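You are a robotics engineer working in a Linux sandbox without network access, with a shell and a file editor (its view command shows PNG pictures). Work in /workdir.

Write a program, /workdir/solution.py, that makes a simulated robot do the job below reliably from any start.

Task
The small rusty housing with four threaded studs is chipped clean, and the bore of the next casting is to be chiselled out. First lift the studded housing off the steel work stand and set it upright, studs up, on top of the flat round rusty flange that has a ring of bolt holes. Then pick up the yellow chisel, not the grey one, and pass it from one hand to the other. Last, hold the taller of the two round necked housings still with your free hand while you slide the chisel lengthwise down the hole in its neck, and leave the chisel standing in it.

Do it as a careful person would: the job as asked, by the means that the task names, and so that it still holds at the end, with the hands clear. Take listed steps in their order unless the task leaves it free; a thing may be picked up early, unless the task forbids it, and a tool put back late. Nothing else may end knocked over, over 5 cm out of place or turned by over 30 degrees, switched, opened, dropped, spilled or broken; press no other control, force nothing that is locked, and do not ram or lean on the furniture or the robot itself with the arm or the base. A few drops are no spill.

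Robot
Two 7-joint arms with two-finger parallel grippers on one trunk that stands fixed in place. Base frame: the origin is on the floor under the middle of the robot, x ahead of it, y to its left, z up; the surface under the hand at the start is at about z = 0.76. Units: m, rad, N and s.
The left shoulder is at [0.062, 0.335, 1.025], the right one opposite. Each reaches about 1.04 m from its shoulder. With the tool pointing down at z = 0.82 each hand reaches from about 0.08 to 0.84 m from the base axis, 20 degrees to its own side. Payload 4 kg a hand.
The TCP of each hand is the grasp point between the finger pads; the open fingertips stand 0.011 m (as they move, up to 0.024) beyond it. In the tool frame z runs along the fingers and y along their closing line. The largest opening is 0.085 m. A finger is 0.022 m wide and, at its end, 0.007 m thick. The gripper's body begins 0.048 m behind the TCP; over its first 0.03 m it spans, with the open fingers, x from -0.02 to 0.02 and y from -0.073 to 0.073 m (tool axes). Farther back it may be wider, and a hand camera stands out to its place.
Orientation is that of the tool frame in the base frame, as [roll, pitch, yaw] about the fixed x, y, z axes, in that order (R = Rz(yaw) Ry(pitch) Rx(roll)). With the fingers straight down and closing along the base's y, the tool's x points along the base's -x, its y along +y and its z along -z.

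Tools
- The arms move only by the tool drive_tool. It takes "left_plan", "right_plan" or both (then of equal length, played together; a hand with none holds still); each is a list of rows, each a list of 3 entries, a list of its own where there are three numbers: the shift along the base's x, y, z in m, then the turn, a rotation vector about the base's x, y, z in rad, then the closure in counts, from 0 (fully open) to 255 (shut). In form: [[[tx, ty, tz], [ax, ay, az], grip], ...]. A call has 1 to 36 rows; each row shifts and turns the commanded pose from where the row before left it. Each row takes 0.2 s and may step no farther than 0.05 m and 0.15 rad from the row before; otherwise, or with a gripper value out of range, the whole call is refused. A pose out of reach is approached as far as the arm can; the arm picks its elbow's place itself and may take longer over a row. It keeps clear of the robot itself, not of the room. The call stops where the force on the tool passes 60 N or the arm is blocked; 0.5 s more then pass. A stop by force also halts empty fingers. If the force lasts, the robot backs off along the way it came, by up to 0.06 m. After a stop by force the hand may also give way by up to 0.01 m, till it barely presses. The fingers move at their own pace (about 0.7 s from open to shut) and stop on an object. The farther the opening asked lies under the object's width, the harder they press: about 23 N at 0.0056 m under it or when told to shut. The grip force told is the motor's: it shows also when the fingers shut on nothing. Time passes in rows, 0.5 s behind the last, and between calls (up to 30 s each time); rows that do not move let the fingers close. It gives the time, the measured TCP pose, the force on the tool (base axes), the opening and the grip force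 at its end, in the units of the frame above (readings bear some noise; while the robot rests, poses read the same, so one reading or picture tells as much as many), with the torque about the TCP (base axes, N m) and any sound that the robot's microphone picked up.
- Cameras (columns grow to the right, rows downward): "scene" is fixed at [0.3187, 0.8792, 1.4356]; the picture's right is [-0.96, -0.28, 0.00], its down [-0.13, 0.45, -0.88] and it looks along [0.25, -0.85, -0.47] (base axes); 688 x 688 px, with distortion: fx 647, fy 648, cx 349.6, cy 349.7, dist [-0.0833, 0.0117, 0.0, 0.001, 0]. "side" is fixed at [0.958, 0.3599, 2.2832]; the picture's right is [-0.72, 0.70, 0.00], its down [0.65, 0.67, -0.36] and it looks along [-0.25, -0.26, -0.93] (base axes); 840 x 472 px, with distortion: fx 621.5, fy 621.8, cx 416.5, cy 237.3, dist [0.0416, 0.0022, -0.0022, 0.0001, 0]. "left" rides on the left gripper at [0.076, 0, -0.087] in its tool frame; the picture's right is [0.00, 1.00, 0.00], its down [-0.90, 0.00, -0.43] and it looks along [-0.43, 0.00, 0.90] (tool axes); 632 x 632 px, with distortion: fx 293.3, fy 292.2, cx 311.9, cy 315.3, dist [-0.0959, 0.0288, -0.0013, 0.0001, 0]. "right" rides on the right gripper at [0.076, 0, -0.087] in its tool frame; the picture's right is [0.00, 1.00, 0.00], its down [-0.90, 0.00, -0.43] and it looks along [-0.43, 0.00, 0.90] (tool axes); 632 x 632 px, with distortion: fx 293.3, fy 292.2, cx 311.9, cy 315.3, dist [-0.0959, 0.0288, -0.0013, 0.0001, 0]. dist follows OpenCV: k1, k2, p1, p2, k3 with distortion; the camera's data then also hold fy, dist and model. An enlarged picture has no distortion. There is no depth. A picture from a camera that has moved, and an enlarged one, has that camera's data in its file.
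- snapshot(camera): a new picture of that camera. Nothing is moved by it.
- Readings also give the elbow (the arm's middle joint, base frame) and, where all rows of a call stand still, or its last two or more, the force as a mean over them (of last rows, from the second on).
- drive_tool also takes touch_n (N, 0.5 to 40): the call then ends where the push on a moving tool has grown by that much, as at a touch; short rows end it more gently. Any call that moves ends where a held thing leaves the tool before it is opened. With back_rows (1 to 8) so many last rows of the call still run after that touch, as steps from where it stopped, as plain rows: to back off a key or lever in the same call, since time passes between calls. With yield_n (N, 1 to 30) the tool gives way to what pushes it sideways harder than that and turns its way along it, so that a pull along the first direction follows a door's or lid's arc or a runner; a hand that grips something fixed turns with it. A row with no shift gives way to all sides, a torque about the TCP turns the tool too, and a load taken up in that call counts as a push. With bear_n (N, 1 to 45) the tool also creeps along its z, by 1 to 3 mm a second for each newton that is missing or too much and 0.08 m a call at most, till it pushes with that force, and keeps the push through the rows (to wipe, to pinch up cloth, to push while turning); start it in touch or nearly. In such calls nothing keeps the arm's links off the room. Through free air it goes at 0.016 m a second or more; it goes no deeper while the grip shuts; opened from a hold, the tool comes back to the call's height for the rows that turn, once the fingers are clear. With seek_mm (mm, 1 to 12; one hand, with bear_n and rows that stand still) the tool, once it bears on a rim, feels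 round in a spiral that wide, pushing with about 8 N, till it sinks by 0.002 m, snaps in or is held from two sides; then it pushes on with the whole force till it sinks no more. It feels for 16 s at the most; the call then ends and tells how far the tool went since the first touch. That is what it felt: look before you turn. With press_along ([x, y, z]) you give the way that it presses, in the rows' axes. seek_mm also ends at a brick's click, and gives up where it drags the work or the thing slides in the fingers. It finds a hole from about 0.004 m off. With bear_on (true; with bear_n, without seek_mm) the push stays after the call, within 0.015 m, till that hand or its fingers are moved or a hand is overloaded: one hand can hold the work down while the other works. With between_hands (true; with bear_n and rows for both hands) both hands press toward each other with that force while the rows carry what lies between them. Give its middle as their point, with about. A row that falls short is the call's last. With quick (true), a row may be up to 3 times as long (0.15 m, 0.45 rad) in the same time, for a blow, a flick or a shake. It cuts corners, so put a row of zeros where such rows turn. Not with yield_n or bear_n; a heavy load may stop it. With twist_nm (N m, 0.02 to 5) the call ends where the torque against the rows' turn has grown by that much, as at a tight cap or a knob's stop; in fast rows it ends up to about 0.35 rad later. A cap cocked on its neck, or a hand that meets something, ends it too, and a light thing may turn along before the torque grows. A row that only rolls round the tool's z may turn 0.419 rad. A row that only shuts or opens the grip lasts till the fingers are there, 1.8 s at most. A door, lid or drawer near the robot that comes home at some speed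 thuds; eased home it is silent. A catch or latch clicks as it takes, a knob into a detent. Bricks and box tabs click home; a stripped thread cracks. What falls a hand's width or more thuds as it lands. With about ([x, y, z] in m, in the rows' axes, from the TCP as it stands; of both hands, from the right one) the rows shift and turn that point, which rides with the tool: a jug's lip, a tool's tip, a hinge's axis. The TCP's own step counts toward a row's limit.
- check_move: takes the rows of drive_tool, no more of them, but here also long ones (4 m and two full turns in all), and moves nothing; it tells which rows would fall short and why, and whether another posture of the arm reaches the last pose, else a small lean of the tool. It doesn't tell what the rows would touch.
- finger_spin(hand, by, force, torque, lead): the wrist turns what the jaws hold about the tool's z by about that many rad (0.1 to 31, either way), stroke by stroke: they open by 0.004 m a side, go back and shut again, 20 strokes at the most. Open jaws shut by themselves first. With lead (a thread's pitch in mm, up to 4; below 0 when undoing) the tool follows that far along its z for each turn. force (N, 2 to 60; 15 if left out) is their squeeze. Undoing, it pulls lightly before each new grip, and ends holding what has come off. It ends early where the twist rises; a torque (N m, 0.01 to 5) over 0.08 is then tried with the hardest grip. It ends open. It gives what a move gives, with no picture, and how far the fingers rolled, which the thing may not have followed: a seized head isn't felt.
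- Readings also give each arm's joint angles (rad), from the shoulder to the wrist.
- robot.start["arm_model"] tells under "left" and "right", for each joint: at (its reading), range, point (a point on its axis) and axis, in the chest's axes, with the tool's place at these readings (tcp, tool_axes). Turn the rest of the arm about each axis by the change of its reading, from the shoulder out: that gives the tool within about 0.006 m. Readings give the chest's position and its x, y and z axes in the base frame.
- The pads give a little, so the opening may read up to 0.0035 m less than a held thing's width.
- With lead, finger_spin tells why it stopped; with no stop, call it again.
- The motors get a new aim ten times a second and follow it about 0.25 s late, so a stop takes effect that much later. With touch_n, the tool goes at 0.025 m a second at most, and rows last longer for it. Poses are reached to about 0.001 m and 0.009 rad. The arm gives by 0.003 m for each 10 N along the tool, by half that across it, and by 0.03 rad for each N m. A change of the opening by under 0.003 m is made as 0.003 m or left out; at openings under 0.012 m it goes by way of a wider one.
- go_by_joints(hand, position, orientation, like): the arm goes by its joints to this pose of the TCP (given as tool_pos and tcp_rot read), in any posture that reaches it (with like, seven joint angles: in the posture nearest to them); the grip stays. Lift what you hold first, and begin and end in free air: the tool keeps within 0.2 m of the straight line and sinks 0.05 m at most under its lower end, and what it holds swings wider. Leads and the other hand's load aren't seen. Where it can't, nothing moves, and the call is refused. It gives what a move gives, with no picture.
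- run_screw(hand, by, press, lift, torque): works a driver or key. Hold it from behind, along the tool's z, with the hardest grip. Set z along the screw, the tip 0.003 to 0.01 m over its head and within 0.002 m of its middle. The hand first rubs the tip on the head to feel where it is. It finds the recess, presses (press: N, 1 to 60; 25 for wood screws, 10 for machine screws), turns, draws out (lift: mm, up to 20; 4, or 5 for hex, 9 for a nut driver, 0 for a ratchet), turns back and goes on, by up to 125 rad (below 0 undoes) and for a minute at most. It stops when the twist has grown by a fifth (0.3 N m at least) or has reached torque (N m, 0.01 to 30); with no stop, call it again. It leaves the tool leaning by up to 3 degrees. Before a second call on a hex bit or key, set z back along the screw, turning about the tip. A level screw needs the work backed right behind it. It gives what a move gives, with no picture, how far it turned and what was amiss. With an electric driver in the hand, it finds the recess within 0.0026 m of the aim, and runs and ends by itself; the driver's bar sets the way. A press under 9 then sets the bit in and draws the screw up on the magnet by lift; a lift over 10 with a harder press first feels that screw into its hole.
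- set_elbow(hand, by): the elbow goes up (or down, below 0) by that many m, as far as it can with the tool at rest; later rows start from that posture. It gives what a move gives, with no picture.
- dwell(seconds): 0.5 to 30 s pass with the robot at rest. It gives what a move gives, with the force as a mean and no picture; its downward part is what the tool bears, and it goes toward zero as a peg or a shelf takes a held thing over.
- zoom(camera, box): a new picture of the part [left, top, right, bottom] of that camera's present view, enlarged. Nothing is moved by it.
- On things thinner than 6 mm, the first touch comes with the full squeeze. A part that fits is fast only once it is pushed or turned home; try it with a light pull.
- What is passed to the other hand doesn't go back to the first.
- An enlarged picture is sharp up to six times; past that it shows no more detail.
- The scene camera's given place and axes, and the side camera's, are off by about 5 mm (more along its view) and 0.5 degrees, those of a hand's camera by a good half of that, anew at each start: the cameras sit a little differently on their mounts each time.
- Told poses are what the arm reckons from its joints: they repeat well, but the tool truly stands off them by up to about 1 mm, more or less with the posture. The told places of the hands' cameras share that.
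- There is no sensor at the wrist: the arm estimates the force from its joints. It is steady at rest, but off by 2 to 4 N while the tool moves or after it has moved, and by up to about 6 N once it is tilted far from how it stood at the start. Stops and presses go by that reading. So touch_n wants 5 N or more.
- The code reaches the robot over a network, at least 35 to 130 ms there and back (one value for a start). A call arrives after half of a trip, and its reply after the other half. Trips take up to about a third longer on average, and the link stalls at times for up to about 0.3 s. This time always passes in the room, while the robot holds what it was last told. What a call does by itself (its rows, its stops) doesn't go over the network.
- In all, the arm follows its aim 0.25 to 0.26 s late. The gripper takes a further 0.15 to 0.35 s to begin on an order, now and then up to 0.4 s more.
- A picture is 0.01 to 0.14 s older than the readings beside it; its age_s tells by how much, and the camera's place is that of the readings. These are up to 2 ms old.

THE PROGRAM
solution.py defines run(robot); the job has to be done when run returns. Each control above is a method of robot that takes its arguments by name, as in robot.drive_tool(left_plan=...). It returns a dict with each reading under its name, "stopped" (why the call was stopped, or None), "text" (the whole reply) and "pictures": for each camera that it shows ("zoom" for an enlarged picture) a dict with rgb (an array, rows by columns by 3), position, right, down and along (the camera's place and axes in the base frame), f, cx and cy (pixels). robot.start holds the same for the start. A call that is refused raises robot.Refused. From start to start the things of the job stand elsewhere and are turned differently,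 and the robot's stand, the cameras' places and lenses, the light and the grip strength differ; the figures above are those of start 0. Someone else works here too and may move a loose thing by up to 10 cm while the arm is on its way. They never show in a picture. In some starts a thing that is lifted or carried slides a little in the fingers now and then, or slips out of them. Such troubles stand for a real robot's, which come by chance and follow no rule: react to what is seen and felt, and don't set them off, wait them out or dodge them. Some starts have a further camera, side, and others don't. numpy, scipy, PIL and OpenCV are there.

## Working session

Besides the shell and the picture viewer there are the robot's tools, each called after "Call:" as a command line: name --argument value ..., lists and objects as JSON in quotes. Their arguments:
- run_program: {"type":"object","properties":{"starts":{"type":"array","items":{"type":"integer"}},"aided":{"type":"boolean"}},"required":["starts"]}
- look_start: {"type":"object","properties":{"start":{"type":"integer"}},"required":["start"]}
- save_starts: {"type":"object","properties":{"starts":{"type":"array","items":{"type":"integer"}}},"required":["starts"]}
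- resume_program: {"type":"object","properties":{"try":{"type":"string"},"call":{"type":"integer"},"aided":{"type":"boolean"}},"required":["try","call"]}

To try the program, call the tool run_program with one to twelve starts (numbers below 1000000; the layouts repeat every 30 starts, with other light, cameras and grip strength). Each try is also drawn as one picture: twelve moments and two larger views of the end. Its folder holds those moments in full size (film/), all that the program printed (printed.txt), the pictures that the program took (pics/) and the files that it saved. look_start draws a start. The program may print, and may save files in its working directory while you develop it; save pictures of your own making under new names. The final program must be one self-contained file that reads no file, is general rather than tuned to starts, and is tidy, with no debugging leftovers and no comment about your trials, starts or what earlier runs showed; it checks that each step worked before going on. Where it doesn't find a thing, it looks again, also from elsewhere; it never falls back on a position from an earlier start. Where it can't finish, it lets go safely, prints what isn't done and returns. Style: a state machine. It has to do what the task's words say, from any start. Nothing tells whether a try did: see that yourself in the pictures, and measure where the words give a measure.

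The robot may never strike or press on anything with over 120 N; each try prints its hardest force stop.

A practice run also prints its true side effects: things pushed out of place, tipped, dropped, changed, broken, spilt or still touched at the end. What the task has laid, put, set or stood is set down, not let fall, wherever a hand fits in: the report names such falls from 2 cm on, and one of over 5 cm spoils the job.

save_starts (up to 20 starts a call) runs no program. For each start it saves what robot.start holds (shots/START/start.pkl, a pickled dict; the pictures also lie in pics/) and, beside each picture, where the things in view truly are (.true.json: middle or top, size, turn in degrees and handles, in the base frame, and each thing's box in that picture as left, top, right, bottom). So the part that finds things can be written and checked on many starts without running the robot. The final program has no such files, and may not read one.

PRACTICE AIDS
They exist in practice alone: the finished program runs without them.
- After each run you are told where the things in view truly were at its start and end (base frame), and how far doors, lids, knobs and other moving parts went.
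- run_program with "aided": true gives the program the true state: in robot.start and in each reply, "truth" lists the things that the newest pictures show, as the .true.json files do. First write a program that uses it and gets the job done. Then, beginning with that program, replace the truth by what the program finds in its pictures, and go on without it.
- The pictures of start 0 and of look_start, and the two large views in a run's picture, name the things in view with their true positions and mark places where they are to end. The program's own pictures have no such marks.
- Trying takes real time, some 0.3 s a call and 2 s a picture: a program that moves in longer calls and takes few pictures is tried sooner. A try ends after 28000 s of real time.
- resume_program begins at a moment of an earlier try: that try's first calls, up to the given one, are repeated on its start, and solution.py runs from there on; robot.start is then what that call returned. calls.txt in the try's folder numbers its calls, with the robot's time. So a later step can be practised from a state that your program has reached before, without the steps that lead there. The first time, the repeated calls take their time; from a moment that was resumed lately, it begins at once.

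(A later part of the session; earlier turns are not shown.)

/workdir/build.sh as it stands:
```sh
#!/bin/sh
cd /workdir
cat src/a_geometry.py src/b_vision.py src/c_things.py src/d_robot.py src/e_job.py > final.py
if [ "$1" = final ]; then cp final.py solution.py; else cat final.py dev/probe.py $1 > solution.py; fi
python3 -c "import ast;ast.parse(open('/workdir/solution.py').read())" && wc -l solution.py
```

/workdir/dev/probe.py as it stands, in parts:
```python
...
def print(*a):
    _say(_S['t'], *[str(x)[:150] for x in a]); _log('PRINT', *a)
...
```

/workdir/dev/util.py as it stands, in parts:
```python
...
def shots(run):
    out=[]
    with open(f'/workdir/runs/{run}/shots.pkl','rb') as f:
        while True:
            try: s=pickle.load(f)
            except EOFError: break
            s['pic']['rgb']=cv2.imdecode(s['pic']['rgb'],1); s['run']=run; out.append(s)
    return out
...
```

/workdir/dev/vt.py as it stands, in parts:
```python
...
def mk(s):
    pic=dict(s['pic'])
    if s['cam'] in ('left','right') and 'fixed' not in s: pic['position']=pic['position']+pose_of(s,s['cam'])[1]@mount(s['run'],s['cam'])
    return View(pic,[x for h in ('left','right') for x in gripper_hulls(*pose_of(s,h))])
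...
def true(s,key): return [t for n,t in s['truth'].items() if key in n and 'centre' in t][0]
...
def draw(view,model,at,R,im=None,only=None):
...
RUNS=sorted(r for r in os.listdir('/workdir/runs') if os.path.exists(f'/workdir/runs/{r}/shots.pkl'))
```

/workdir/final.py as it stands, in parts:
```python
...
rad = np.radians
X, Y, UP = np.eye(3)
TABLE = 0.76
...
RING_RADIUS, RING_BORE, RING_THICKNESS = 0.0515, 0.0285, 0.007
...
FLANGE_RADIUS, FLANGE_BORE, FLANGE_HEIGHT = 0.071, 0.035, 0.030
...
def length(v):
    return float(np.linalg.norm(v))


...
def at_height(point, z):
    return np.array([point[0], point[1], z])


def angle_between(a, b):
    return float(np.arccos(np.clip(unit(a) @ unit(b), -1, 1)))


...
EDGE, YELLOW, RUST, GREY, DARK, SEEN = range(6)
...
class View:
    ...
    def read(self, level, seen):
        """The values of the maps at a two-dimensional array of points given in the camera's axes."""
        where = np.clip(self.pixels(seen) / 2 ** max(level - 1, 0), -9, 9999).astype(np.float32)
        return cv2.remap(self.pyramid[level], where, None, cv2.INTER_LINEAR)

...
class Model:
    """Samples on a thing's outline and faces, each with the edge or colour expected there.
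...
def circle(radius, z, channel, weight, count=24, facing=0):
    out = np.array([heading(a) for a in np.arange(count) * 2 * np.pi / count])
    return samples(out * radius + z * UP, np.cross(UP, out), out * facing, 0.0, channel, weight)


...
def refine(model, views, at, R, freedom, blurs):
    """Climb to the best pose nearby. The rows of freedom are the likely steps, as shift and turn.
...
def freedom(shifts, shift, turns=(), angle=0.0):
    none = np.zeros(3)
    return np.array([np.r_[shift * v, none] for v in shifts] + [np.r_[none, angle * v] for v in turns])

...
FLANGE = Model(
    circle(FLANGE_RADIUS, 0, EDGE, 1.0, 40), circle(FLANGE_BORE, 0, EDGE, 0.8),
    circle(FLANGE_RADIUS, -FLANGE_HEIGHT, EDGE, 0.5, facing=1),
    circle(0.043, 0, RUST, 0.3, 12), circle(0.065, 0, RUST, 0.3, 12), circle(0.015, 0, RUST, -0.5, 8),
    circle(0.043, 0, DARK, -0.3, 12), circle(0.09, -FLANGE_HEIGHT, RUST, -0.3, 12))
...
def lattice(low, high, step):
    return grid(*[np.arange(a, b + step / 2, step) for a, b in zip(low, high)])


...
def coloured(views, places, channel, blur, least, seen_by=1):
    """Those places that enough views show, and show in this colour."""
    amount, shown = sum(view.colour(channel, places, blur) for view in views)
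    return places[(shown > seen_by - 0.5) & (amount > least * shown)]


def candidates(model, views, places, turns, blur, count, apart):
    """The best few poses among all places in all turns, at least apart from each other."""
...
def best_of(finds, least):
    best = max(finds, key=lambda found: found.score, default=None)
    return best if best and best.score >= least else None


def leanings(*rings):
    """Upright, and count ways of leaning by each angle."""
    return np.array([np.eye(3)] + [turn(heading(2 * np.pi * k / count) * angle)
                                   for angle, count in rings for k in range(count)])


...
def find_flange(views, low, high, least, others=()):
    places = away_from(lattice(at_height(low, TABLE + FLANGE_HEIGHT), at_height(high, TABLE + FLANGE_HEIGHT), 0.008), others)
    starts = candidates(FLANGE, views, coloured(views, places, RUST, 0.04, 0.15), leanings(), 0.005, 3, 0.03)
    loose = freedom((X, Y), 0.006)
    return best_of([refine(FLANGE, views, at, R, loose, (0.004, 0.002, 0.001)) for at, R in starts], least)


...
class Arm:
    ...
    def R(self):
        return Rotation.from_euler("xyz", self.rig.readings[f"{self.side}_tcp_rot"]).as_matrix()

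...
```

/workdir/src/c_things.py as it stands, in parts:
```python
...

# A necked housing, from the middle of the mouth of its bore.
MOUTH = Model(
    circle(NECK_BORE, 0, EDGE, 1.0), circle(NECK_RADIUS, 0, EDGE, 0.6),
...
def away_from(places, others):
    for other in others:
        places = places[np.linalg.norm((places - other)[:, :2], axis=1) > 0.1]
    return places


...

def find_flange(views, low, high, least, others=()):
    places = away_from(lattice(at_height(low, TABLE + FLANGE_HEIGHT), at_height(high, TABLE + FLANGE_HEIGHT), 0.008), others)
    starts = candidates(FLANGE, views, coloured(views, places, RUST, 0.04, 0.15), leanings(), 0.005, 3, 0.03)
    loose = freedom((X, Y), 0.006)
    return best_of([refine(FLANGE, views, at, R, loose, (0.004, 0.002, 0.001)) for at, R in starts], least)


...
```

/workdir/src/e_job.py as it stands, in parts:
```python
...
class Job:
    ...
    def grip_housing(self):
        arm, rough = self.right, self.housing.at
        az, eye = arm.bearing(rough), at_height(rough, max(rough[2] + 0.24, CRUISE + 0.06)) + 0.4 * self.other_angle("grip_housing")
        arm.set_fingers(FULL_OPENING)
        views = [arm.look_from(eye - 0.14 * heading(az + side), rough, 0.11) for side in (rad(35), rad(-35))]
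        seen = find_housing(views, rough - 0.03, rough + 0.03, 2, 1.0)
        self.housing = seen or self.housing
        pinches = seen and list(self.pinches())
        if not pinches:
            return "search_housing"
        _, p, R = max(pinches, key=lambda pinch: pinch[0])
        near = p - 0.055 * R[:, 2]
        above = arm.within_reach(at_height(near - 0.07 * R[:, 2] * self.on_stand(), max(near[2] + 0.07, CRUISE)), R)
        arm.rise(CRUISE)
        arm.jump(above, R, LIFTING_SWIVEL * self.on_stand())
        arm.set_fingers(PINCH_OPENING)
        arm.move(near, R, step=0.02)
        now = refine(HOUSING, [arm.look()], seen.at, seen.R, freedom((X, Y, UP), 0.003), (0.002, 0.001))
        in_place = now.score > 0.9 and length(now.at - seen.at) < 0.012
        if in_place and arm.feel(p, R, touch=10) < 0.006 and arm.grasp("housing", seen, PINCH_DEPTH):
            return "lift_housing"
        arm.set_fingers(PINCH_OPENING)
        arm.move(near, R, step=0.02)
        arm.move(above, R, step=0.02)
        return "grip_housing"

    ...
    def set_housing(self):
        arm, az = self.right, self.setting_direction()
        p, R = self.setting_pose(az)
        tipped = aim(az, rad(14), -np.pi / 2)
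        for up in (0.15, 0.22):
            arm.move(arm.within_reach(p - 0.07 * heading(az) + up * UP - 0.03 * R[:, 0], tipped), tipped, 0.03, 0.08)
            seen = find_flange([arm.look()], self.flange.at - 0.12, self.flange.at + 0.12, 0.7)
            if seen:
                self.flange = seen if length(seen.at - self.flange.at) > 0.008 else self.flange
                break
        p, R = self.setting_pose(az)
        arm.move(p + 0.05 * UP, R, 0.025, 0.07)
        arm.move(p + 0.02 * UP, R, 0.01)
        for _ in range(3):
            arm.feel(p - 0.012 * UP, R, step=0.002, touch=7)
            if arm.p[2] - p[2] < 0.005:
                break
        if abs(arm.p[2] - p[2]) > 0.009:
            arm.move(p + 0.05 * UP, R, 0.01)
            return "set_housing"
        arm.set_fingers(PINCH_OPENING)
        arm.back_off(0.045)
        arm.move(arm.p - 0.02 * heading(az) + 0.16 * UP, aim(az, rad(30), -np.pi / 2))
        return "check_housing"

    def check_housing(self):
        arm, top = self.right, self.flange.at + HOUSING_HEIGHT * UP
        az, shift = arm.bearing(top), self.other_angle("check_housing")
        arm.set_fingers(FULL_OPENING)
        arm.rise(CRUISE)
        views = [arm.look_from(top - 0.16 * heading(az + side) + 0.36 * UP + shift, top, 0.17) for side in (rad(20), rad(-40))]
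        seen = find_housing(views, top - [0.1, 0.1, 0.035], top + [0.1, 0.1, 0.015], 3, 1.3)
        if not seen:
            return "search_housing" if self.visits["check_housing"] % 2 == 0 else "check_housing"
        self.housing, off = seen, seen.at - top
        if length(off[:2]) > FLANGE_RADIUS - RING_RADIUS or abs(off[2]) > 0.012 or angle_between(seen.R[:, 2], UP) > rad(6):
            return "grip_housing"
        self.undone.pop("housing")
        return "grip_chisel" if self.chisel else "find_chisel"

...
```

```bash
cd /workdir && cat > /tmp/s7.py <<'E'
import glob,re,numpy as np
np.set_printoptions(precision=1,suppress=True,linewidth=200)
A=[];B=[];rem=[]
def nums(s): return np.array([float(x) for x in re.findall(r'-?\d+\.\d*',s)])
for f in sorted(glob.glob('runs/02[2-7]_*/log.txt')):
    L=open(f).read().split('\n'); fl=[l for l in L if 'find_flange ->' in l]
    if len(fl)<2 or 'None' in fl[0] or 'None' in fl[1]: print(f,[l[:60] for l in fl]); continue
    e=[(nums(l.split('->')[1].split(' z[')[0])[:2]-nums(l.split('true')[1])[:2])*1000 for l in fl[:2]]
    A.append(e[0]);B.append(e[1])
    i=[k for k,l in enumerate(L) if l.startswith('== check_housing')]
    h=[l for l in L[i[0]:] if 'find_housing ->' in l][0]
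    off=(nums(h.split('true')[1])[:2]-nums(fl[0].split('true')[1])[:2])*1000
    used=e[1] if np.linalg.norm(e[1]-e[0])>8 else e[0]
    rem.append(off-used)
A,B,rem=map(np.array,(A,B,rem))
n=lambda x:np.linalg.norm(x,axis=1)
for name,x in (('first',A),('second',B),('mean',(A+B)/2),('remainder',rem),('rem+first',rem+A),('rem+second',rem+B),('rem+mean',rem+(A+B)/2)):
    print(name,len(x),'bias',x.mean(0),'sd',x.std(0),'mean|.|',n(x).mean().round(1),'max',n(x).max().round(1))
E
python3 /tmp/s7.py
```

```text
runs/024_start21/log.txt ['   find_flange -> [ 0.696 -0.413  0.79 ] z[0. 0. 1.] s1.71 |', '   find_flange -> None | true [0.693, -0.411, 0.775] y-82.0 ', '   find_flange -> None | true [0.693, -0.411, 0.775] y-82.0 ']
runs/024_start24/log.txt ['   find_flange -> [ 0.695 -0.359  0.79 ] z[0. 0. 1.] s1.72 |', '   find_flange -> None | true [0.693, -0.361, 0.775] y-82.0 ', '   find_flange -> None | true [0.693, -0.361, 0.775] y-82.0 ', '   find_flange -> None | true [0.693, -0.361, 0.775] y-82.0 ', '   find_flange -> None | true [0.693, -0.361, 0.775] y-82.0 ']
first 50 bias [1.9 0.3] sd [1.7 1.7] mean|.| 2.7 max 6.4
second 50 bias [0.2 1.9] sd [1.4 1.4] mean|.| 2.5 max 5.0
mean 50 bias [1.  1.1] sd [1.3 1.4] mean|.| 2.2 max 4.3
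remainder 50 bias [ 1.6 -0.6] sd [2.4 2.5] mean|.| 2.9 max 9.1
rem+first 50 bias [ 3.5 -0.2] sd [2.9 2.1] mean|.| 4.2 max 12.2
rem+second 50 bias [1.8 1.4] sd [2.7 2.2] mean|.| 3.5 max 9.8
rem+mean 50 bias [2.7 0.6] sd [2.7 2. ] mean|.| 3.5 max 10.1
```

```bash
cd /workdir && cat dev/vt.py | head -60; nproc
```

```text
import sys; sys.path.insert(0,'/workdir/dev')
from util import shots, sheet, os, glob, pickle, json
import time
exec(open('/workdir/src/a_geometry.py').read()+open('/workdir/src/b_vision.py').read()+(open('/workdir/src/c_things.py').read() if os.path.exists('/workdir/src/c_things.py') else ''))
def pose_of(s,h):
    r=s['read']; return np.array(r[h+'_tool_pos']),Rotation.from_euler('xyz',r[h+'_tcp_rot']).as_matrix(),r[h+'_gripper_width']
_M={}
def mount(run,h):
    i=int(run.split('start')[1])
    if (i,h) not in _M:
        st=pickle.load(open(f'/workdir/shots/{i}/start.pkl','rb'))
        _M[i,h]=mount_error(st['pictures'][h],np.array(st[h+'_tool_pos']),Rotation.from_euler('xyz',st[h+'_tcp_rot']).as_matrix())
    return _M[i,h]
def mk(s):
    pic=dict(s['pic'])
    if s['cam'] in ('left','right') and 'fixed' not in s: pic['position']=pic['position']+pose_of(s,s['cam'])[1]@mount(s['run'],s['cam'])
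    return View(pic,[x for h in ('left','right') for x in gripper_hulls(*pose_of(s,h))])
def pick(S,tag,cam=None,k=0):
    L=[s for s in S if s['tag']==tag and (cam is None or s['cam']==cam)]; return L[k] if L else None
def true(s,key): return [t for n,t in s['truth'].items() if key in n and 'centre' in t][0]
COL=[(0,255,0),(255,0,255),(255,0,0),(0,255,255),(0,0,255)]
def draw(view,model,at,R,im=None,only=None):
    im=view.rgb.copy() if im is None else im
    F=(view.axes@R).T; seen=model.place@F+view.axes@(at-view.eye); side=np.cross(model.along@F,seen)
    shown=((model.facing@F)*seen).sum(-1)<=0
    seen=seen+side*(model.offset/np.linalg.norm(side,axis=1))[:,None]
    for uv,w,ok in zip(view.pixels(seen),model.weight,shown):
        c=int(np.abs(w).argmax())
        if ok and (only is None or c in only) and np.abs(uv).max()<5000: cv2.circle(im,tuple(int(round(x*16)) for x in uv),24,COL[c] if w[c]>0 or c==0 else (255,255,255),-1,cv2.LINE_AA,4)
    return im
def crop(view,im,P,r):
    seen=view.axes@(P-view.eye); u,v=view.pixels(seen); h=view.f*r/seen[2]
    return cv2.warpAffine(im,np.array([[250/h,0,250-u*250/h],[0,250/h,250-v*250/h]]),(500,500))
RUNS=sorted(r for r in os.listdir('/workdir/runs') if os.path.exists(f'/workdir/runs/{r}/shots.pkl'))
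2
```

```bash
cd /workdir && cat > /tmp/t8.py <<'E'
exec(open('/workdir/dev/vt.py').read())
np.set_printoptions(precision=1,suppress=True,linewidth=200)
RIM = Model(circle(FLANGE_RADIUS, 0, EDGE, 1.0, 40, facing=1), circle(FLANGE_RADIUS, -FLANGE_HEIGHT, EDGE, 0.5, facing=1), circle(0.065, 0, RUST, 0.3, 12), circle(0.09, -FLANGE_HEIGHT, RUST, -0.3, 12))
ims=[]
for r in [r for r in RUNS if r[:3] in('025','026','027')]:
    S=[s for s in shots(r) if s['tag']=='check_housing'][:2]
    V=[mk(s) for s in S]; t=np.array(true(S[0],'flange')['centre'])+[0,0,.015]
    f=find_flange(V,t-0.1,t+0.1,0.0)
    print(r,(f.at-t)*1000,round(f.score,2))
    if len(ims)<4: ims+=[cv2.resize(draw(v,FLANGE,f.at,f.R,only=[0]),(500,500)) for v in V]
cv2.imwrite('/workdir/view/a.png',np.hstack(ims)[...,::-1])
E
python3 /tmp/t8.py
```

```text
025_start33 [0.2 2.4 0. ] 0.5
025_start34 [-1.1  2.4  0. ] 0.32
025_start45 [-0.5  1.2  0. ] 0.4
025_start47 [0.  2.3 0. ] 0.34
025_start50 [-0.7 -1.6  0. ] 0.42
025_start51 [2.2 1.7 0. ] 0.41
025_start53 [-0.  -0.7  0. ] 0.4
025_start54 [0.7 2.6 0. ] 0.43
026_start60 [ 2.3 -1.3  0. ] 0.25
026_start61 [-1.4  0.4  0. ] 0.43
026_start62 [ 3.4 -1.   0. ] 0.41
026_start63 [ 3.6 -0.   0. ] 0.51
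026_start64 [-4.3  4.9  0. ] 0.35
026_start65 [ 2.2 -0.1  0. ] 0.45
026_start66 [ 0.1 -0.7  0. ] 0.46
026_start67 [ 2.  -0.7  0. ] 0.38
026_start68 [ 1.1 -0.8  0. ] 0.38
026_start69 [1.6 1.5 0. ] 0.4
027_start70 [-0.5 -1.   0. ] 0.38
027_start71 [-3.3  2.2  0. ] 0.37
027_start72 [0.6 1.8 0. ] 0.41
027_start73 [-0.7 -0.5  0. ] 0.42
027_start74 [0.2 2.8 0. ] 0.38
027_start75 [ 2.6 -1.2  0. ] 0.35
027_start76 [ 0.4 -0.3  0. ] 0.47
027_start77 [0.1 1.3 0. ] 0.41
027_start78 [-0.8 -0.7  0. ] 0.45
027_start79 [1.2 0.2 0. ] 0.39
```

View /workdir/view/a.png

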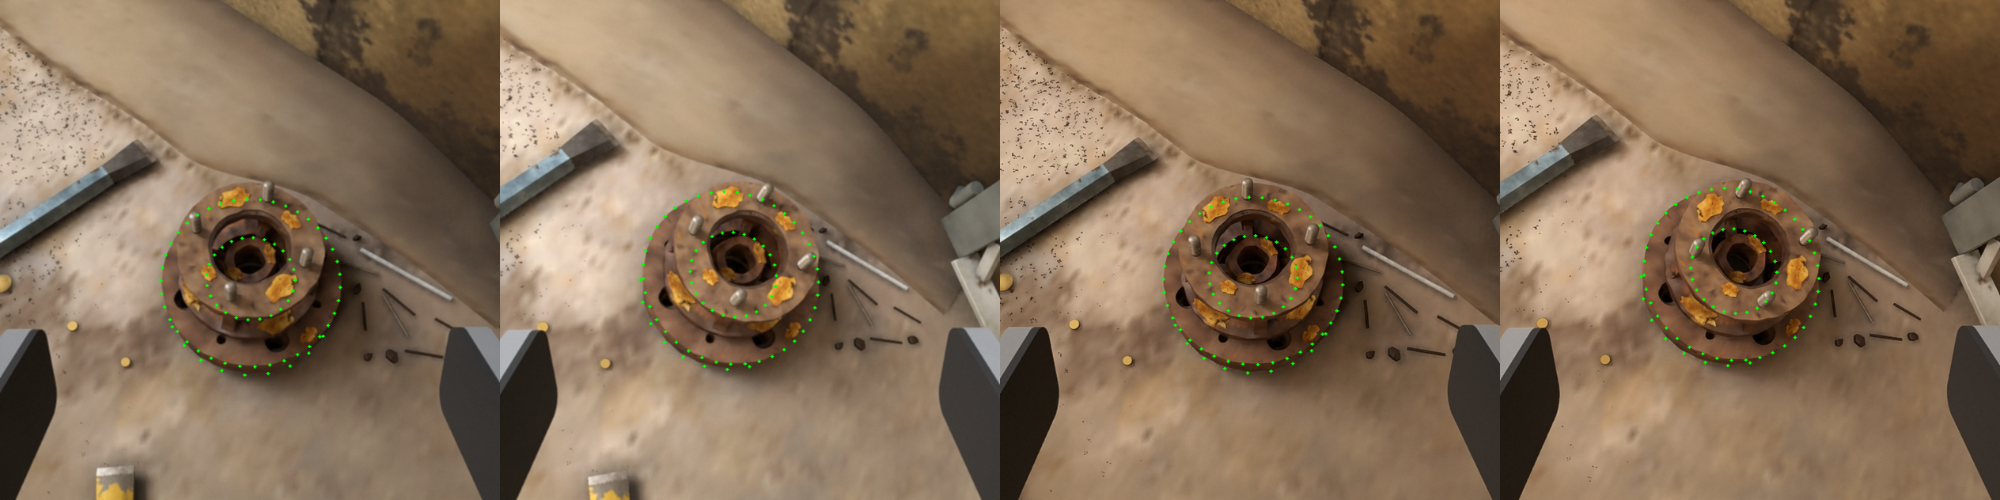

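```bash
cd /workdir && cat > /tmp/t8.py <<'E'
exec(open('/workdir/dev/vt.py').read())
np.set_printoptions(precision=2,suppress=True,linewidth=200)
RIM = Model(circle(FLANGE_RADIUS, 0, EDGE, 1.0, 40), circle(FLANGE_RADIUS, -FLANGE_HEIGHT, EDGE, 1.0, facing=1),
            circle(0.065, 0, RUST, 0.5, 12, facing=1), circle(0.085, -FLANGE_HEIGHT, RUST, -1.0, 12, facing=1))
def allf(M,views,low,high):
    places = lattice(at_height(low, TABLE + FLANGE_HEIGHT), at_height(high, TABLE + FLANGE_HEIGHT), 0.008)
    starts = candidates(M, views, coloured(views, places, RUST, 0.04, 0.15), leanings(), 0.005, 3, 0.03)
    return [refine(M, views, at, R, freedom((X, Y), 0.006), (0.004, 0.002, 0.001)) for at, R in starts]
out={0:[],1:[]}
for r in [r for r in RUNS if r[:3] in('023','025','026','027')]:
    S=[s for s in shots(r) if s['tag']=='check_housing'][:2]
    V=[mk(s) for s in S]; t=np.array(true(S[0],'flange')['centre'])+[0,0,.015]
    for k,M in enumerate((FLANGE,RIM)):
        F=allf(M,V,t-0.1,t+0.1)
        good=[f for f in F if length(f.at-t)<0.01]; bad=[f.score for f in F if length(f.at-t)>=0.01]
        g=best_of(good,-9)
        out[k].append([g.score if g else -9,length(g.at-t)*1000 if g else 99,max(bad,default=-1)])
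for k in out:
    a=np.array(out[k]); print(k,'good min/mean',a[:,0].min().round(2),a[:,0].mean().round(2),'err max',a[:,1].max().round(1),'bad max',a[:,2].max().round(2),'margin min',(a[:,0]-a[:,2]).min().round(2))
E
python3 /tmp/t8.py
```

```text
0 good min/mean 0.25 0.4 err max 6.5 bad max 0.27 margin min 0.02
1 good min/mean 0.43 0.52 err max 3.6 bad max -1.0 margin min 1.43
```

```bash
cd /workdir && python3 - <<'E'
p='src/c_things.py'; s=open(p).read()
old='''
# A necked housing, from the middle'''
new='''FLANGE_RIM = Model(circle(FLANGE_RADIUS, 0, EDGE, 1.0, 40), circle(FLANGE_RADIUS, -FLANGE_HEIGHT, EDGE, 1.0, facing=1),
                   circle(0.065, 0, RUST, 0.5, 12, facing=1), circle(0.085, -FLANGE_HEIGHT, RUST, -1.0, 12, facing=1))

# A necked housing, from the middle'''
assert s.count(old)==1; s=s.replace(old,new)
old='''def find_flange(views, low, high, least, others=()):
    places = away_from(lattice(at_height(low, TABLE + FLANGE_HEIGHT), at_height(high, TABLE + FLANGE_HEIGHT), 0.008), others)
    starts = candidates(FLANGE, views, coloured(views, places, RUST, 0.04, 0.15), leanings(), 0.005, 3, 0.03)
    loose = freedom((X, Y), 0.006)
    return best_of([refine(FLANGE, views, at, R, loose, (0.004, 0.002, 0.001)) for at, R in starts], least)
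'''
new='''def find_flange(views, low, high, least, others=(), model=FLANGE):
    places = away_from(lattice(at_height(low, TABLE + FLANGE_HEIGHT), at_height(high, TABLE + FLANGE_HEIGHT), 0.008), others)
    starts = candidates(model, views, coloured(views, places, RUST, 0.04, 0.15), leanings(), 0.005, 3, 0.03)
    loose = freedom((X, Y), 0.006)
    return best_of([refine(model, views, at, R, loose, (0.004, 0.002, 0.001)) for at, R in starts], least)
'''
assert old in s; s=s.replace(old,new); open(p,'w').write(s)
p='src/e_job.py'; s=open(p).read()
old='''                self.flange = seen if length(seen.at - self.flange.at) > 0.008 else self.flange
'''
new='''                self.flange = seen
'''
assert old in s; s=s.replace(old,new)
old='''        self.housing, off = seen, seen.at - top
        if length(off[:2]) > FLANGE_RADIUS - RING_RADIUS or abs(off[2]) > 0.012 or angle_between(seen.R[:, 2], UP) > rad(6):
            return "grip_housing"
'''
new='''        self.housing = seen
        if abs(seen.at[2] - top[2]) > 0.012 or angle_between(seen.R[:, 2], UP) > rad(6):
            return "grip_housing"
        self.flange = find_flange(views, seen.at - 0.07, seen.at + 0.07, 0.3, model=FLANGE_RIM) or self.flange
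        if length((seen.at - self.flange.at)[:2]) > FLANGE_RADIUS - RING_RADIUS:
            return "grip_housing"
'''
assert old in s; s=s.replace(old,new); open(p,'w').write(s)
E
./build.sh
```

```text
1480 solution.py
```

Call:
run_program --starts '[80,81,82,83,84,85,86,87,88,89]' --aided true

```text
start 80: the program ran to its end; ended at 285 s after 133 calls; force stops 0; side effects: none; picture: runs/028_start80/film.png
truly, at the start (base frame, m): studded suction housing middle [0.872, 0.103, 1.022], turned -87.0 degrees; adapter flange middle [0.693, -0.361, 0.775], turned -82.0 degrees; yellow cold chisel middle [0.46, 0.032, 0.771], turned -43.0 degrees; tall bearing housing middle [0.744, 0.414, 0.819], turned -65.0 degrees; tall housing bush top [0.744, 0.414, 0.76], turned -90.0 degrees
truly, at the end (base frame, m): studded suction housing middle [0.698, -0.358, 0.827], turned -146.0 degrees; adapter flange middle [0.693, -0.361, 0.775], turned -82.0 degrees; yellow cold chisel middle [0.745, 0.412, 0.858], turned -163.0 degrees; tall bearing housing middle [0.743, 0.412, 0.819], turned -68.0 degrees; tall housing bush top [0.743, 0.412, 0.76], turned -93.0 degrees; scale flake middle [0.806, 0.232, 0.967], turned -70.0 degrees; scale flake middle [0.848, 0.238, 0.967], turned 20.0 degrees; short bearing housing middle [0.605, 0.461, 0.794], turned -43.0 degrees; steel work stand middle [0.87, 0.142, 0.892], turned -75.0 degrees; rust flake middle [0.551, 0.719, 0.762], turned 103.0 degrees; rust flake middle [1.013, 0.364, 0.762], turned 87.0 degrees
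truly, parts that move: lattice gate turns from 32 (shut) to -35 (open) degrees: 0 at the start, 0 to 0 on the way, 0 at the end; slatted gate leaf turns from 0 (shut) to 170 (open) degrees: 0 at the start, 0 to 0 on the way, 0 at the end
139.3 raise_chisel: the chisel slipped out of the right hand
183.1 raise_chisel: the chisel slipped out of the right hand
285.0 The job is done.
repeats {'grip_chisel': 3, 'raise_chisel': 3, 'recover': 2, 'find_chisel': 2}

start 81: the program ran to its end; ended at 211 s after 92 calls; force stops 0; side effects: none; picture: runs/028_start81/film.png
truly, at the start (base frame, m): studded suction housing middle [0.872, 0.053, 1.022], turned -87.0 degrees; adapter flange middle [0.693, -0.411, 0.775], turned -82.0 degrees; yellow cold chisel middle [0.507, -0.259, 0.771], turned -1.0 degrees; tall bearing housing middle [0.744, 0.364, 0.819], turned -65.0 degrees; tall housing bush top [0.744, 0.364, 0.76], turned -90.0 degrees
truly, at the end (base frame, m): studded suction housing middle [0.694, -0.41, 0.827], turned -140.0 degrees; adapter flange middle [0.693, -0.411, 0.775], turned -82.0 degrees; yellow cold chisel middle [0.746, 0.369, 0.858], turned -133.0 degrees; tall bearing housing middle [0.742, 0.363, 0.819], turned -68.0 degrees; tall housing bush top [0.742, 0.363, 0.76], turned -93.0 degrees; scale flake middle [0.806, 0.182, 0.967], turned -70.0 degrees; scale flake middle [0.848, 0.188, 0.967], turned 20.0 degrees; short bearing housing middle [0.605, 0.411, 0.794], turned -43.0 degrees; steel work stand middle [0.87, 0.092, 0.892], turned -75.0 degrees; rust flake middle [0.551, 0.669, 0.762], turned 103.0 degrees; rust flake middle [1.013, 0.314, 0.762], turned 87.0 degrees
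truly, parts that move: lattice gate turns from 32 (shut) to -35 (open) degrees: 0 at the start, 0 to 0 on the way, 0 at the end; slatted gate leaf turns from 0 (shut) to 170 (open) degrees: 0 at the start, 0 to 0 on the way, 0 at the end
211.0 The job is done.

start 82: the program ran to its end; ended at 206 s after 92 calls; force stops 0; side effects: none; picture: runs/028_start82/film.png
truly, at the start (base frame, m): studded suction housing middle [0.872, 0.053, 1.022], turned -87.0 degrees; adapter flange middle [0.693, -0.411, 0.775], turned -82.0 degrees; yellow cold chisel middle [0.456, -0.136, 0.771], turned 48.0 degrees; tall bearing housing middle [0.744, 0.364, 0.819], turned -65.0 degrees; tall housing bush top [0.744, 0.364, 0.76], turned -90.0 degrees
truly, at the end (base frame, m): studded suction housing middle [0.691, -0.407, 0.827], turned -148.0 degrees; adapter flange middle [0.693, -0.411, 0.775], turned -82.0 degrees; yellow cold chisel middle [0.738, 0.358, 0.858], turned 45.0 degrees; tall bearing housing middle [0.74, 0.364, 0.819], turned -66.0 degrees; tall housing bush top [0.74, 0.364, 0.76], turned -91.0 degrees; scale flake middle [0.806, 0.182, 0.967], turned -70.0 degrees; short bearing housing middle [0.605, 0.411, 0.794], turned -43.0 degrees; scale flake middle [0.848, 0.188, 0.967], turned 20.0 degrees; steel work stand middle [0.87, 0.092, 0.892], turned -75.0 degrees; rust flake middle [0.551, 0.669, 0.762], turned 103.0 degrees; rust flake middle [1.013, 0.314, 0.762], turned 87.0 degrees
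truly, parts that move: lattice gate turns from 32 (shut) to -35 (open) degrees: 0 at the start, 0 to 0 on the way, 0 at the end; slatted gate leaf turns from 0 (shut) to 170 (open) degrees: 0 at the start, 0 to 0 on the way, 0 at the end
206.1 The job is done.

start 83: the program ran to its end; ended at 247 s after 107 calls; force stops 0; side effects: none; picture: runs/028_start83/film.png
truly, at the start (base frame, m): studded suction housing middle [0.872, 0.003, 1.022], turned -87.0 degrees; adapter flange middle [0.693, -0.461, 0.775], turned -82.0 degrees; yellow cold chisel middle [0.534, -0.074, 0.771], turned 28.0 degrees; tall bearing housing middle [0.744, 0.313, 0.819], turned -65.0 degrees; tall housing bush top [0.744, 0.313, 0.76], turned -90.0 degrees; scale flake middle [0.806, 0.132, 0.967], turned -70.0 degrees
truly, at the end (base frame, m): studded suction housing middle [0.695, -0.458, 0.827], turned -150.0 degrees; adapter flange middle [0.693, -0.461, 0.775], turned -82.0 degrees; yellow cold chisel middle [0.745, 0.311, 0.858], turned 42.0 degrees; tall bearing housing middle [0.742, 0.312, 0.819], turned -66.0 degrees; scale flake middle [0.806, 0.132, 0.967], turned -70.0 degrees; short bearing housing middle [0.605, 0.361, 0.794], turned -43.0 degrees; scale flake middle [0.848, 0.138, 0.967], turned 20.0 degrees; steel work stand middle [0.87, 0.042, 0.892], turned -75.0 degrees; rust flake middle [0.551, 0.619, 0.762], turned 103.0 degrees; rust flake middle [1.013, 0.264, 0.762], turned 87.0 degrees
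truly, parts that move: lattice gate turns from 32 (shut) to -35 (open) degrees: 0 at the start, 0 to 0 on the way, 0 at the end; slatted gate leaf turns from 0 (shut) to 170 (open) degrees: 0 at the start, 0 to 0 on the way, 0 at the end
247.0 The job is done.
repeats {'grip_chisel': 2}

start 84: the program ran to its end; ended at 242 s after 112 calls; force stops 0; side effects: none; picture: runs/028_start84/film.png
truly, at the start (base frame, m): studded suction housing middle [0.873, 0.103, 1.022], turned -87.0 degrees; adapter flange middle [0.693, -0.361, 0.775], turned -82.0 degrees; yellow cold chisel middle [0.576, -0.165, 0.771], turned -137.0 degrees; tall bearing housing middle [0.744, 0.413, 0.819], turned -65.0 degrees; tall housing bush top [0.744, 0.413, 0.76], turned -90.0 degrees
truly, at the end (base frame, m): studded suction housing middle [0.69, -0.36, 0.827], turned -151.0 degrees; adapter flange middle [0.693, -0.361, 0.775], turned -82.0 degrees; yellow cold chisel middle [0.742, 0.41, 0.858], turned -178.0 degrees; tall bearing housing middle [0.741, 0.414, 0.819], turned -68.0 degrees; tall housing bush top [0.741, 0.414, 0.76], turned -93.0 degrees; scale flake middle [0.806, 0.232, 0.967], turned -70.0 degrees; short bearing housing middle [0.605, 0.461, 0.794], turned -43.0 degrees; scale flake middle [0.848, 0.238, 0.967], turned 20.0 degrees; steel work stand middle [0.87, 0.142, 0.892], turned -75.0 degrees; rust flake middle [0.551, 0.719, 0.762], turned 103.0 degrees; rust flake middle [1.013, 0.364, 0.762], turned 87.0 degrees
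truly, parts that move: lattice gate turns from 32 (shut) to -35 (open) degrees: 0 at the start, 0 to 0 on the way, 0 at the end; slatted gate leaf turns from 0 (shut) to 170 (open) degrees: 0 at the start, 0 to 0 on the way, 0 at the end
146.8 raise_chisel: the chisel slipped out of the right hand
241.9 The job is done.
repeats {'grip_chisel': 2, 'raise_chisel': 2}

start 85: the program ran to its end; ended at 286 s after 127 calls; force stops 0; side effects: none; picture: runs/028_start85/film.png
truly, at the start (base frame, m): studded suction housing middle [0.873, 0.103, 1.022], turned -87.0 degrees; adapter flange middle [0.693, -0.361, 0.775], turned -82.0 degrees; yellow cold chisel middle [0.427, -0.159, 0.771], turned -67.0 degrees; tall bearing housing middle [0.744, 0.413, 0.819], turned -65.0 degrees; tall housing bush top [0.744, 0.413, 0.76], turned -90.0 degrees; scale flake middle [0.806, 0.232, 0.967], turned -70.0 degrees
truly, at the end (base frame, m): studded suction housing middle [0.701, -0.359, 0.827], turned -147.0 degrees; adapter flange middle [0.693, -0.361, 0.775], turned -82.0 degrees; yellow cold chisel middle [0.737, 0.41, 0.858], turned 3.0 degrees; tall bearing housing middle [0.743, 0.413, 0.819], turned -67.0 degrees; scale flake middle [0.806, 0.232, 0.967], turned -70.0 degrees; short bearing housing middle [0.605, 0.461, 0.794], turned -43.0 degrees; scale flake middle [0.848, 0.238, 0.967], turned 20.0 degrees; steel work stand middle [0.87, 0.142, 0.892], turned -75.0 degrees; rust flake middle [0.551, 0.719, 0.762], turned 103.0 degrees; rust flake middle [1.013, 0.364, 0.762], turned 87.0 degrees
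truly, parts that move: lattice gate turns from 32 (shut) to -35 (open) degrees: 0 at the start, 0 to 0 on the way, 0 at the end; slatted gate leaf turns from 0 (shut) to 170 (open) degrees: 0 at the start, 0 to 0 on the way, 0 at the end
137.0 grip_chisel: the chisel slipped out of the right hand
173.7 grip_chisel: the chisel slipped out of the right hand
285.3 The job is done.
repeats {'grip_chisel': 3, 'recover': 2, 'find_chisel': 2}

start 86: the program ran to its end; ended at 443 s after 194 calls; force stops 0; side effects: none; picture: runs/028_start86/film.png
truly, at the start (base frame, m): studded suction housing middle [0.873, 0.103, 1.022], turned -87.0 degrees; adapter flange middle [0.693, -0.361, 0.775], turned -82.0 degrees; yellow cold chisel middle [0.497, -0.126, 0.771], turned -141.0 degrees; tall bearing housing middle [0.744, 0.413, 0.819], turned -65.0 degrees; tall housing bush top [0.744, 0.413, 0.76], turned -90.0 degrees
truly, at the end (base frame, m): studded suction housing middle [0.701, -0.359, 0.827], turned -143.0 degrees; adapter flange middle [0.693, -0.361, 0.775], turned -82.0 degrees; yellow cold chisel middle [0.749, 0.408, 0.857], turned 138.0 degrees; tall bearing housing middle [0.743, 0.412, 0.819], turned -67.0 degrees; tall housing bush top [0.743, 0.412, 0.76], turned -92.0 degrees; short bearing housing middle [0.605, 0.461, 0.794], turned -43.0 degrees; steel work stand middle [0.87, 0.142, 0.892], turned -75.0 degrees; rust flake middle [0.672, 0.139, 0.761], turned 178.0 degrees; rust flake middle [0.551, 0.719, 0.762], turned 103.0 degrees; rust flake middle [0.714, 0.106, 0.761], turned -90.0 degrees; rust flake middle [1.013, 0.364, 0.762], turned 87.0 degrees
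truly, parts that move: lattice gate turns from 32 (shut) to -35 (open) degrees: 0 at the start, 0 to 0 on the way, 0 at the end; slatted gate leaf turns from 0 (shut) to 170 (open) degrees: 0 at the start, 0 to 0 on the way, 0 at the end
194.3 hold_casting: the chisel slipped out of the left hand
269.5 raise_chisel: the chisel slipped out of the left hand
305.0 grip_chisel: the chisel slipped out of the left hand
442.6 The job is done.
repeats {'grip_chisel': 6, 'find_chisel': 4, 'raise_chisel': 3, 'inspect_chisel': 2, 'hold_casting': 2, 'recover': 3}

start 87: the program ran to its end; ended at 320 s after 143 calls; force stops 0; side effects: none; picture: runs/028_start87/film.png
truly, at the start (base frame, m): studded suction housing middle [0.872, 0.103, 1.022], turned -87.0 degrees; adapter flange middle [0.693, -0.361, 0.775], turned -82.0 degrees; yellow cold chisel middle [0.506, -0.208, 0.771], turned 85.0 degrees; tall bearing housing middle [0.744, 0.414, 0.819], turned -65.0 degrees; tall housing bush top [0.744, 0.414, 0.76], turned -90.0 degrees
truly, at the end (base frame, m): studded suction housing middle [0.697, -0.36, 0.827], turned -149.0 degrees; adapter flange middle [0.693, -0.361, 0.775], turned -82.0 degrees; yellow cold chisel middle [0.75, 0.415, 0.858], turned -132.0 degrees; tall bearing housing middle [0.743, 0.413, 0.819], turned -68.0 degrees; tall housing bush top [0.743, 0.413, 0.76], turned -93.0 degrees; scale flake middle [0.806, 0.232, 0.967], turned -70.0 degrees; scale flake middle [0.848, 0.238, 0.967], turned 20.0 degrees; short bearing housing middle [0.605, 0.461, 0.794], turned -43.0 degrees; steel work stand middle [0.87, 0.142, 0.892], turned -75.0 degrees; rust flake middle [0.551, 0.719, 0.762], turned 103.0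 degrees; rust flake middle [1.013, 0.364, 0.762], turned 87.0 degrees
truly, parts that move: lattice gate turns from 32 (shut) to -35 (open) degrees: 0 at the start, 0 to 0 on the way, 0 at the end; slatted gate leaf turns from 0 (shut) to 170 (open) degrees: 0 at the start, 0 to 0 on the way, 0 at the end
171.9 raise_chisel: the chisel slipped out of the right hand
211.0 grip_chisel: the chisel slipped out of the right hand
320.2 The job is done.
repeats {'grip_chisel': 4, 'find_chisel': 3, 'raise_chisel': 2, 'recover': 2}

start 88: the program ran to its end; ended at 474 s after 203 calls; force stops 0; side effects: none; picture: runs/028_start88/film.png
truly, at the start (base frame, m): studded suction housing middle [0.873, 0.053, 1.022], turned -87.0 degrees; adapter flange middle [0.693, -0.411, 0.775], turned -82.0 degrees; yellow cold chisel middle [0.448, -0.291, 0.771], turned 91.0 degrees; tall bearing housing middle [0.744, 0.363, 0.819], turned -65.0 degrees; tall housing bush top [0.744, 0.363, 0.76], turned -90.0 degrees
truly, at the end (base frame, m): studded suction housing middle [0.694, -0.409, 0.827], turned -150.0 degrees; adapter flange middle [0.693, -0.411, 0.775], turned -82.0 degrees; yellow cold chisel middle [0.738, 0.37, 0.857], turned -46.0 degrees; tall bearing housing middle [0.741, 0.363, 0.819], turned -66.0 degrees; tall housing bush top [0.741, 0.363, 0.76], turned -91.0 degrees; short bearing housing middle [0.605, 0.413, 0.794], turned -43.0 degrees; scale flake middle [0.806, 0.182, 0.967], turned -70.0 degrees; steel work stand middle [0.87, 0.092, 0.892], turned -75.0 degrees; rust flake middle [0.551, 0.669, 0.762], turned 103.0 degrees; rust flake middle [1.013, 0.314, 0.762], turned 87.0 degrees
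truly, parts that move: lattice gate turns from 32 (shut) to -35 (open) degrees: 0 at the start, 0 to 0 on the way, 0 at the end; slatted gate leaf turns from 0 (shut) to 170 (open) degrees: 0 at the start, 0 to 0 on the way, 0 at the end
131.2 grip_chisel: the chisel slipped out of the right hand
203.4 hold_casting: the chisel slipped out of the left hand
277.6 grip_chisel: the chisel slipped out of the left hand
341.7 raise_chisel: the chisel slipped out of the left hand
377.9 grip_chisel: the chisel slipped out of the left hand
473.8 The job is done.
repeats {'grip_chisel': 6, 'recover': 5, 'find_chisel': 5, 'raise_chisel': 3, 'inspect_chisel': 2, 'hold_casting': 2}

start 89: the program ran to its end; ended at 207 s after 92 calls; force stops 0; side effects: none; picture: runs/028_start89/film.png
truly, at the start (base frame, m): studded suction housing middle [0.872, 0.103, 1.022], turned -87.0 degrees; adapter flange middle [0.693, -0.361, 0.775], turned -82.0 degrees; yellow cold chisel middle [0.505, 0.076, 0.771], turned -31.0 degrees; tall bearing housing middle [0.744, 0.414, 0.819], turned -65.0 degrees; tall housing bush top [0.744, 0.414, 0.76], turned -90.0 degrees
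truly, at the end (base frame, m): studded suction housing middle [0.698, -0.359, 0.827], turned -150.0 degrees; adapter flange middle [0.693, -0.361, 0.775], turned -82.0 degrees; yellow cold chisel middle [0.738, 0.408, 0.858], turned 46.0 degrees; tall bearing housing middle [0.744, 0.411, 0.819], turned -69.0 degrees; tall housing bush top [0.744, 0.411, 0.76], turned -94.0 degrees; scale flake middle [0.806, 0.232, 0.967], turned -70.0 degrees; scale flake middle [0.848, 0.238, 0.967], turned 20.0 degrees; short bearing housing middle [0.605, 0.461, 0.794], turned -43.0 degrees; steel work stand middle [0.87, 0.142, 0.892], turned -75.0 degrees; rust flake middle [0.551, 0.719, 0.762], turned 103.0 degrees; rust flake middle [1.013, 0.364, 0.762], turned 87.0 degrees
truly, parts that move: lattice gate turns from 32 (shut) to -35 (open) degrees: 0 at the start, 0 to 0 on the way, 0 at the end; slatted gate leaf turns from 0 (shut) to 170 (open) degrees: 0 at the start, 0 to 0 on the way, 0 at the end
206.7 The job is done.
```

```bash
cd /workdir && for s in 80 81 82 83 84 85 86 87 88 89; do grep "find_flange" runs/028_start$s/log.txt | tail -1 | cut -c1-110; done; grep -l "OUT-OF\|blocked\|refus" runs/02[5-8]*/log.txt; ./lg 028_start87 '== grip_chisel' 26 | cut -c1-170;  ./lg 028_start86 '== grip_chisel' 22 | cut -c1-170
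```

```text
   find_flange -> [ 0.695 -0.36   0.79 ] z[0. 0. 1.] s0.49 | true [0.693, -0.361, 0.775] y-82.0 t0 (0.1s)
   find_flange -> [ 0.693 -0.411  0.79 ] z[0. 0. 1.] s0.55 | true [0.693, -0.411, 0.775] y-82.0 t0 (0.1s)
   find_flange -> [ 0.693 -0.408  0.79 ] z[0. 0. 1.] s0.54 | true [0.693, -0.411, 0.775] y-82.0 t0 (0.1s)
   find_flange -> [ 0.695 -0.462  0.79 ] z[0. 0. 1.] s0.52 | true [0.693, -0.461, 0.775] y-82.0 t0 (0.1s)
   find_flange -> [ 0.693 -0.361  0.79 ] z[0. 0. 1.] s0.41 | true [0.693, -0.361, 0.775] y-82.0 t0 (0.1s)
   find_flange -> [ 0.695 -0.358  0.79 ] z[0. 0. 1.] s0.56 | true [0.693, -0.361, 0.775] y-82.0 t0 (0.1s)
   find_flange -> [ 0.692 -0.362  0.79 ] z[0. 0. 1.] s0.50 | true [0.693, -0.361, 0.775] y-82.0 t0 (0.1s)
   find_flange -> [ 0.692 -0.361  0.79 ] z[0. 0. 1.] s0.56 | true [0.693, -0.361, 0.775] y-82.0 t0 (0.1s)
   find_flange -> [ 0.694 -0.408  0.79 ] z[0. 0. 1.] s0.52 | true [0.693, -0.411, 0.775] y-82.0 t0 (0.1s)
   find_flange -> [ 0.694 -0.364  0.79 ] z[0. 0. 1.] s0.50 | true [0.693, -0.361, 0.775] y-82.0 t0 (0.1s)
== grip_chisel
#44 122.4 go_by right [0.508,-0.21,1.1] F[0.0,-2.3,0.4] w0.0852  
#45 124.0 drive[1] right [0.508,-0.21,1.1] F[0.0,-2.3,0.4] w0.0444  
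#46 126.5 drive[6] right [0.507,-0.211,0.876] F[0.3,-1.3,0.8] w0.0444  
   refind_chisel -> [ 0.506 -0.209  0.771] z[0.1 1.  0. ] s3.99 | true [0.506,-0.208,0.771] y85.0 t0 
#48 128.2 drive[3] right [0.507,-0.207,0.826] F[0.4,-0.9,0.3] w0.0444  
#49 130.6 drive[8] touch right [0.506,-0.209,0.796] F[-1.5,-0.8,1.8] w0.0449  TOUCH8
#50 131.3 drive[1] right [0.506,-0.209,0.797] F[-0.9,-1.2,1.8] w0.0449  
#51 133.7 drive[5] right [0.506,-0.209,0.885] F[0.4,-1.3,-0.7] w0.0444  
== find_chisel
#52 135.6 drive[6] right [0.506,-0.209,1.1] F[0.8,-1.2,0.0] w0.0444  
#53 137.4 drive[1] right [0.506,-0.209,1.1] F[0.4,-1.1,-0.1] w0.0852  
#54 146.3 go_by right [0.447,-0.33,1.129] F[-1.0,0.5,-0.4] w0.0852  
#56 152.4 go_by right [0.394,-0.134,1.128] F[-0.1,-2.0,0.4] w0.0852  
   find_standing_chisel -> None | true [0.536,-0.256,0.771] y86.0 t0 
   find_flat_chisel -> [ 0.536 -0.26   0.771] z[0.08 1.   0.  ] s3.74 | true [0.536,-0.256,0.771] y86.0 t0 
   find_propped_chisel -> None | true [0.536,-0.256,0.771] y86.0 t0 
   find_loose_chisel -> [ 0.536 -0.26   0.771] z[0.08 1.   0.  ] s3.74 | true [0.536,-0.256,0.771] y86.0 t0 
== grip_chisel
#58 158.7 go_by right [0.536,-0.26,1.1] F[-1.0,-0.6,-0.6] w0.0852  
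#59 160.1 drive[1] right [0.536,-0.26,1.1] F[-1.0,-0.6,-0.5] w0.0444  
#60 161.8 drive[6] right [0.536,-0.259,0.876] F[0.2,-1.2,-0.2] w0.0444  
   refind_chisel -> [ 0.536 -0.257  0.771] z[ 0.08  1.   -0.  ] s3.94 | true [0.536,-0.256,0.771] y86.0 t0 
#62 163.8 drive[3] right [0.536,-0.257,0.825] F[0.1,-0.1,0.5] w0.0444  
#63 166.0 drive[8] touch right [0.536,-0.256,0.786] F[0.2,0.1,1.2] w0.0444  
   refind_chisel -> [ 0.537 -0.257  0.771] z[ 0.08  1.   -0.  ] s3.16 | true [0.536,-0.256,0.771] y86.0 t0 
== grip_chisel
#44 127.2 go_by right [0.497,-0.129,1.1] F[-0.9,1.5,0.6] w0.0848  
#45 128.7 drive[1] right [0.497,-0.128,1.1] F[-1.5,1.4,0.2] w0.0447  
#46 130.6 drive[6] right [0.497,-0.129,0.876] F[0.1,2.3,-1.0] w0.0447  
   refind_chisel -> [ 0.497 -0.126  0.771] z[-0.79 -0.62 -0.  ] s3.93 | true [0.497,-0.126,0.771] y-141.0 t0 
#48 132.5 drive[3] right [0.497,-0.125,0.825] F[0.6,2.0,2.7] w0.0447  
#49 134.6 drive[8] touch right [0.498,-0.125,0.786] F[-0.4,0.4,-0.6] w0.0447  
   refind_chisel -> [ 0.599 -0.179  0.771] z[0.79 0.61 0.  ] s2.49 | true [0.543,-0.22,0.771] y-145.0 t0 
   chisel_still_there -> False | true [0.543,-0.22,0.771] y-145.0 t0 
#51 135.9 drive[1] right [0.498,-0.125,0.786] F[-0.5,0.3,-0.8] w0.0447  
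#52 137.5 drive[5] right [0.497,-0.126,0.886] F[-0.7,1.5,0.1] w0.0447  
== find_chisel
#53 139.2 drive[6] right [0.497,-0.127,1.101] F[-1.7,1.9,-0.7] w0.0447  
#54 140.6 drive[1] right [0.497,-0.125,1.1] F[-1.8,1.8,-0.3] w0.0848  
#55 143.3 go_by right [0.459,-0.255,1.129] F[-2.2,0.7,0.5] w0.0848  
#57 149.1 go_by right [0.374,-0.071,1.129] F[-3.0,1.0,-0.7] w0.0848  
   find_standing_chisel -> None | true [0.543,-0.22,0.771] y-145.0 t0 
   find_flat_chisel -> [ 0.544 -0.218  0.771] z[-0.82 -0.57  0.  ] s4.15 | true [0.543,-0.22,0.771] y-145.0 t0 
   find_propped_chisel -> None | true [0.543,-0.22,0.771] y-145.0 t0 
   find_loose_chisel -> [ 0.544 -0.218  0.771] z[-0.82 -0.57  0.  ] s4.15 | true [0.543,-0.22,0.771] y-145.0 t0 
== grip_chisel
#59 154.8 go_by right [0.544,-0.218,1.1] F[-0.1,0.0,-0.6] w0.0848  
```

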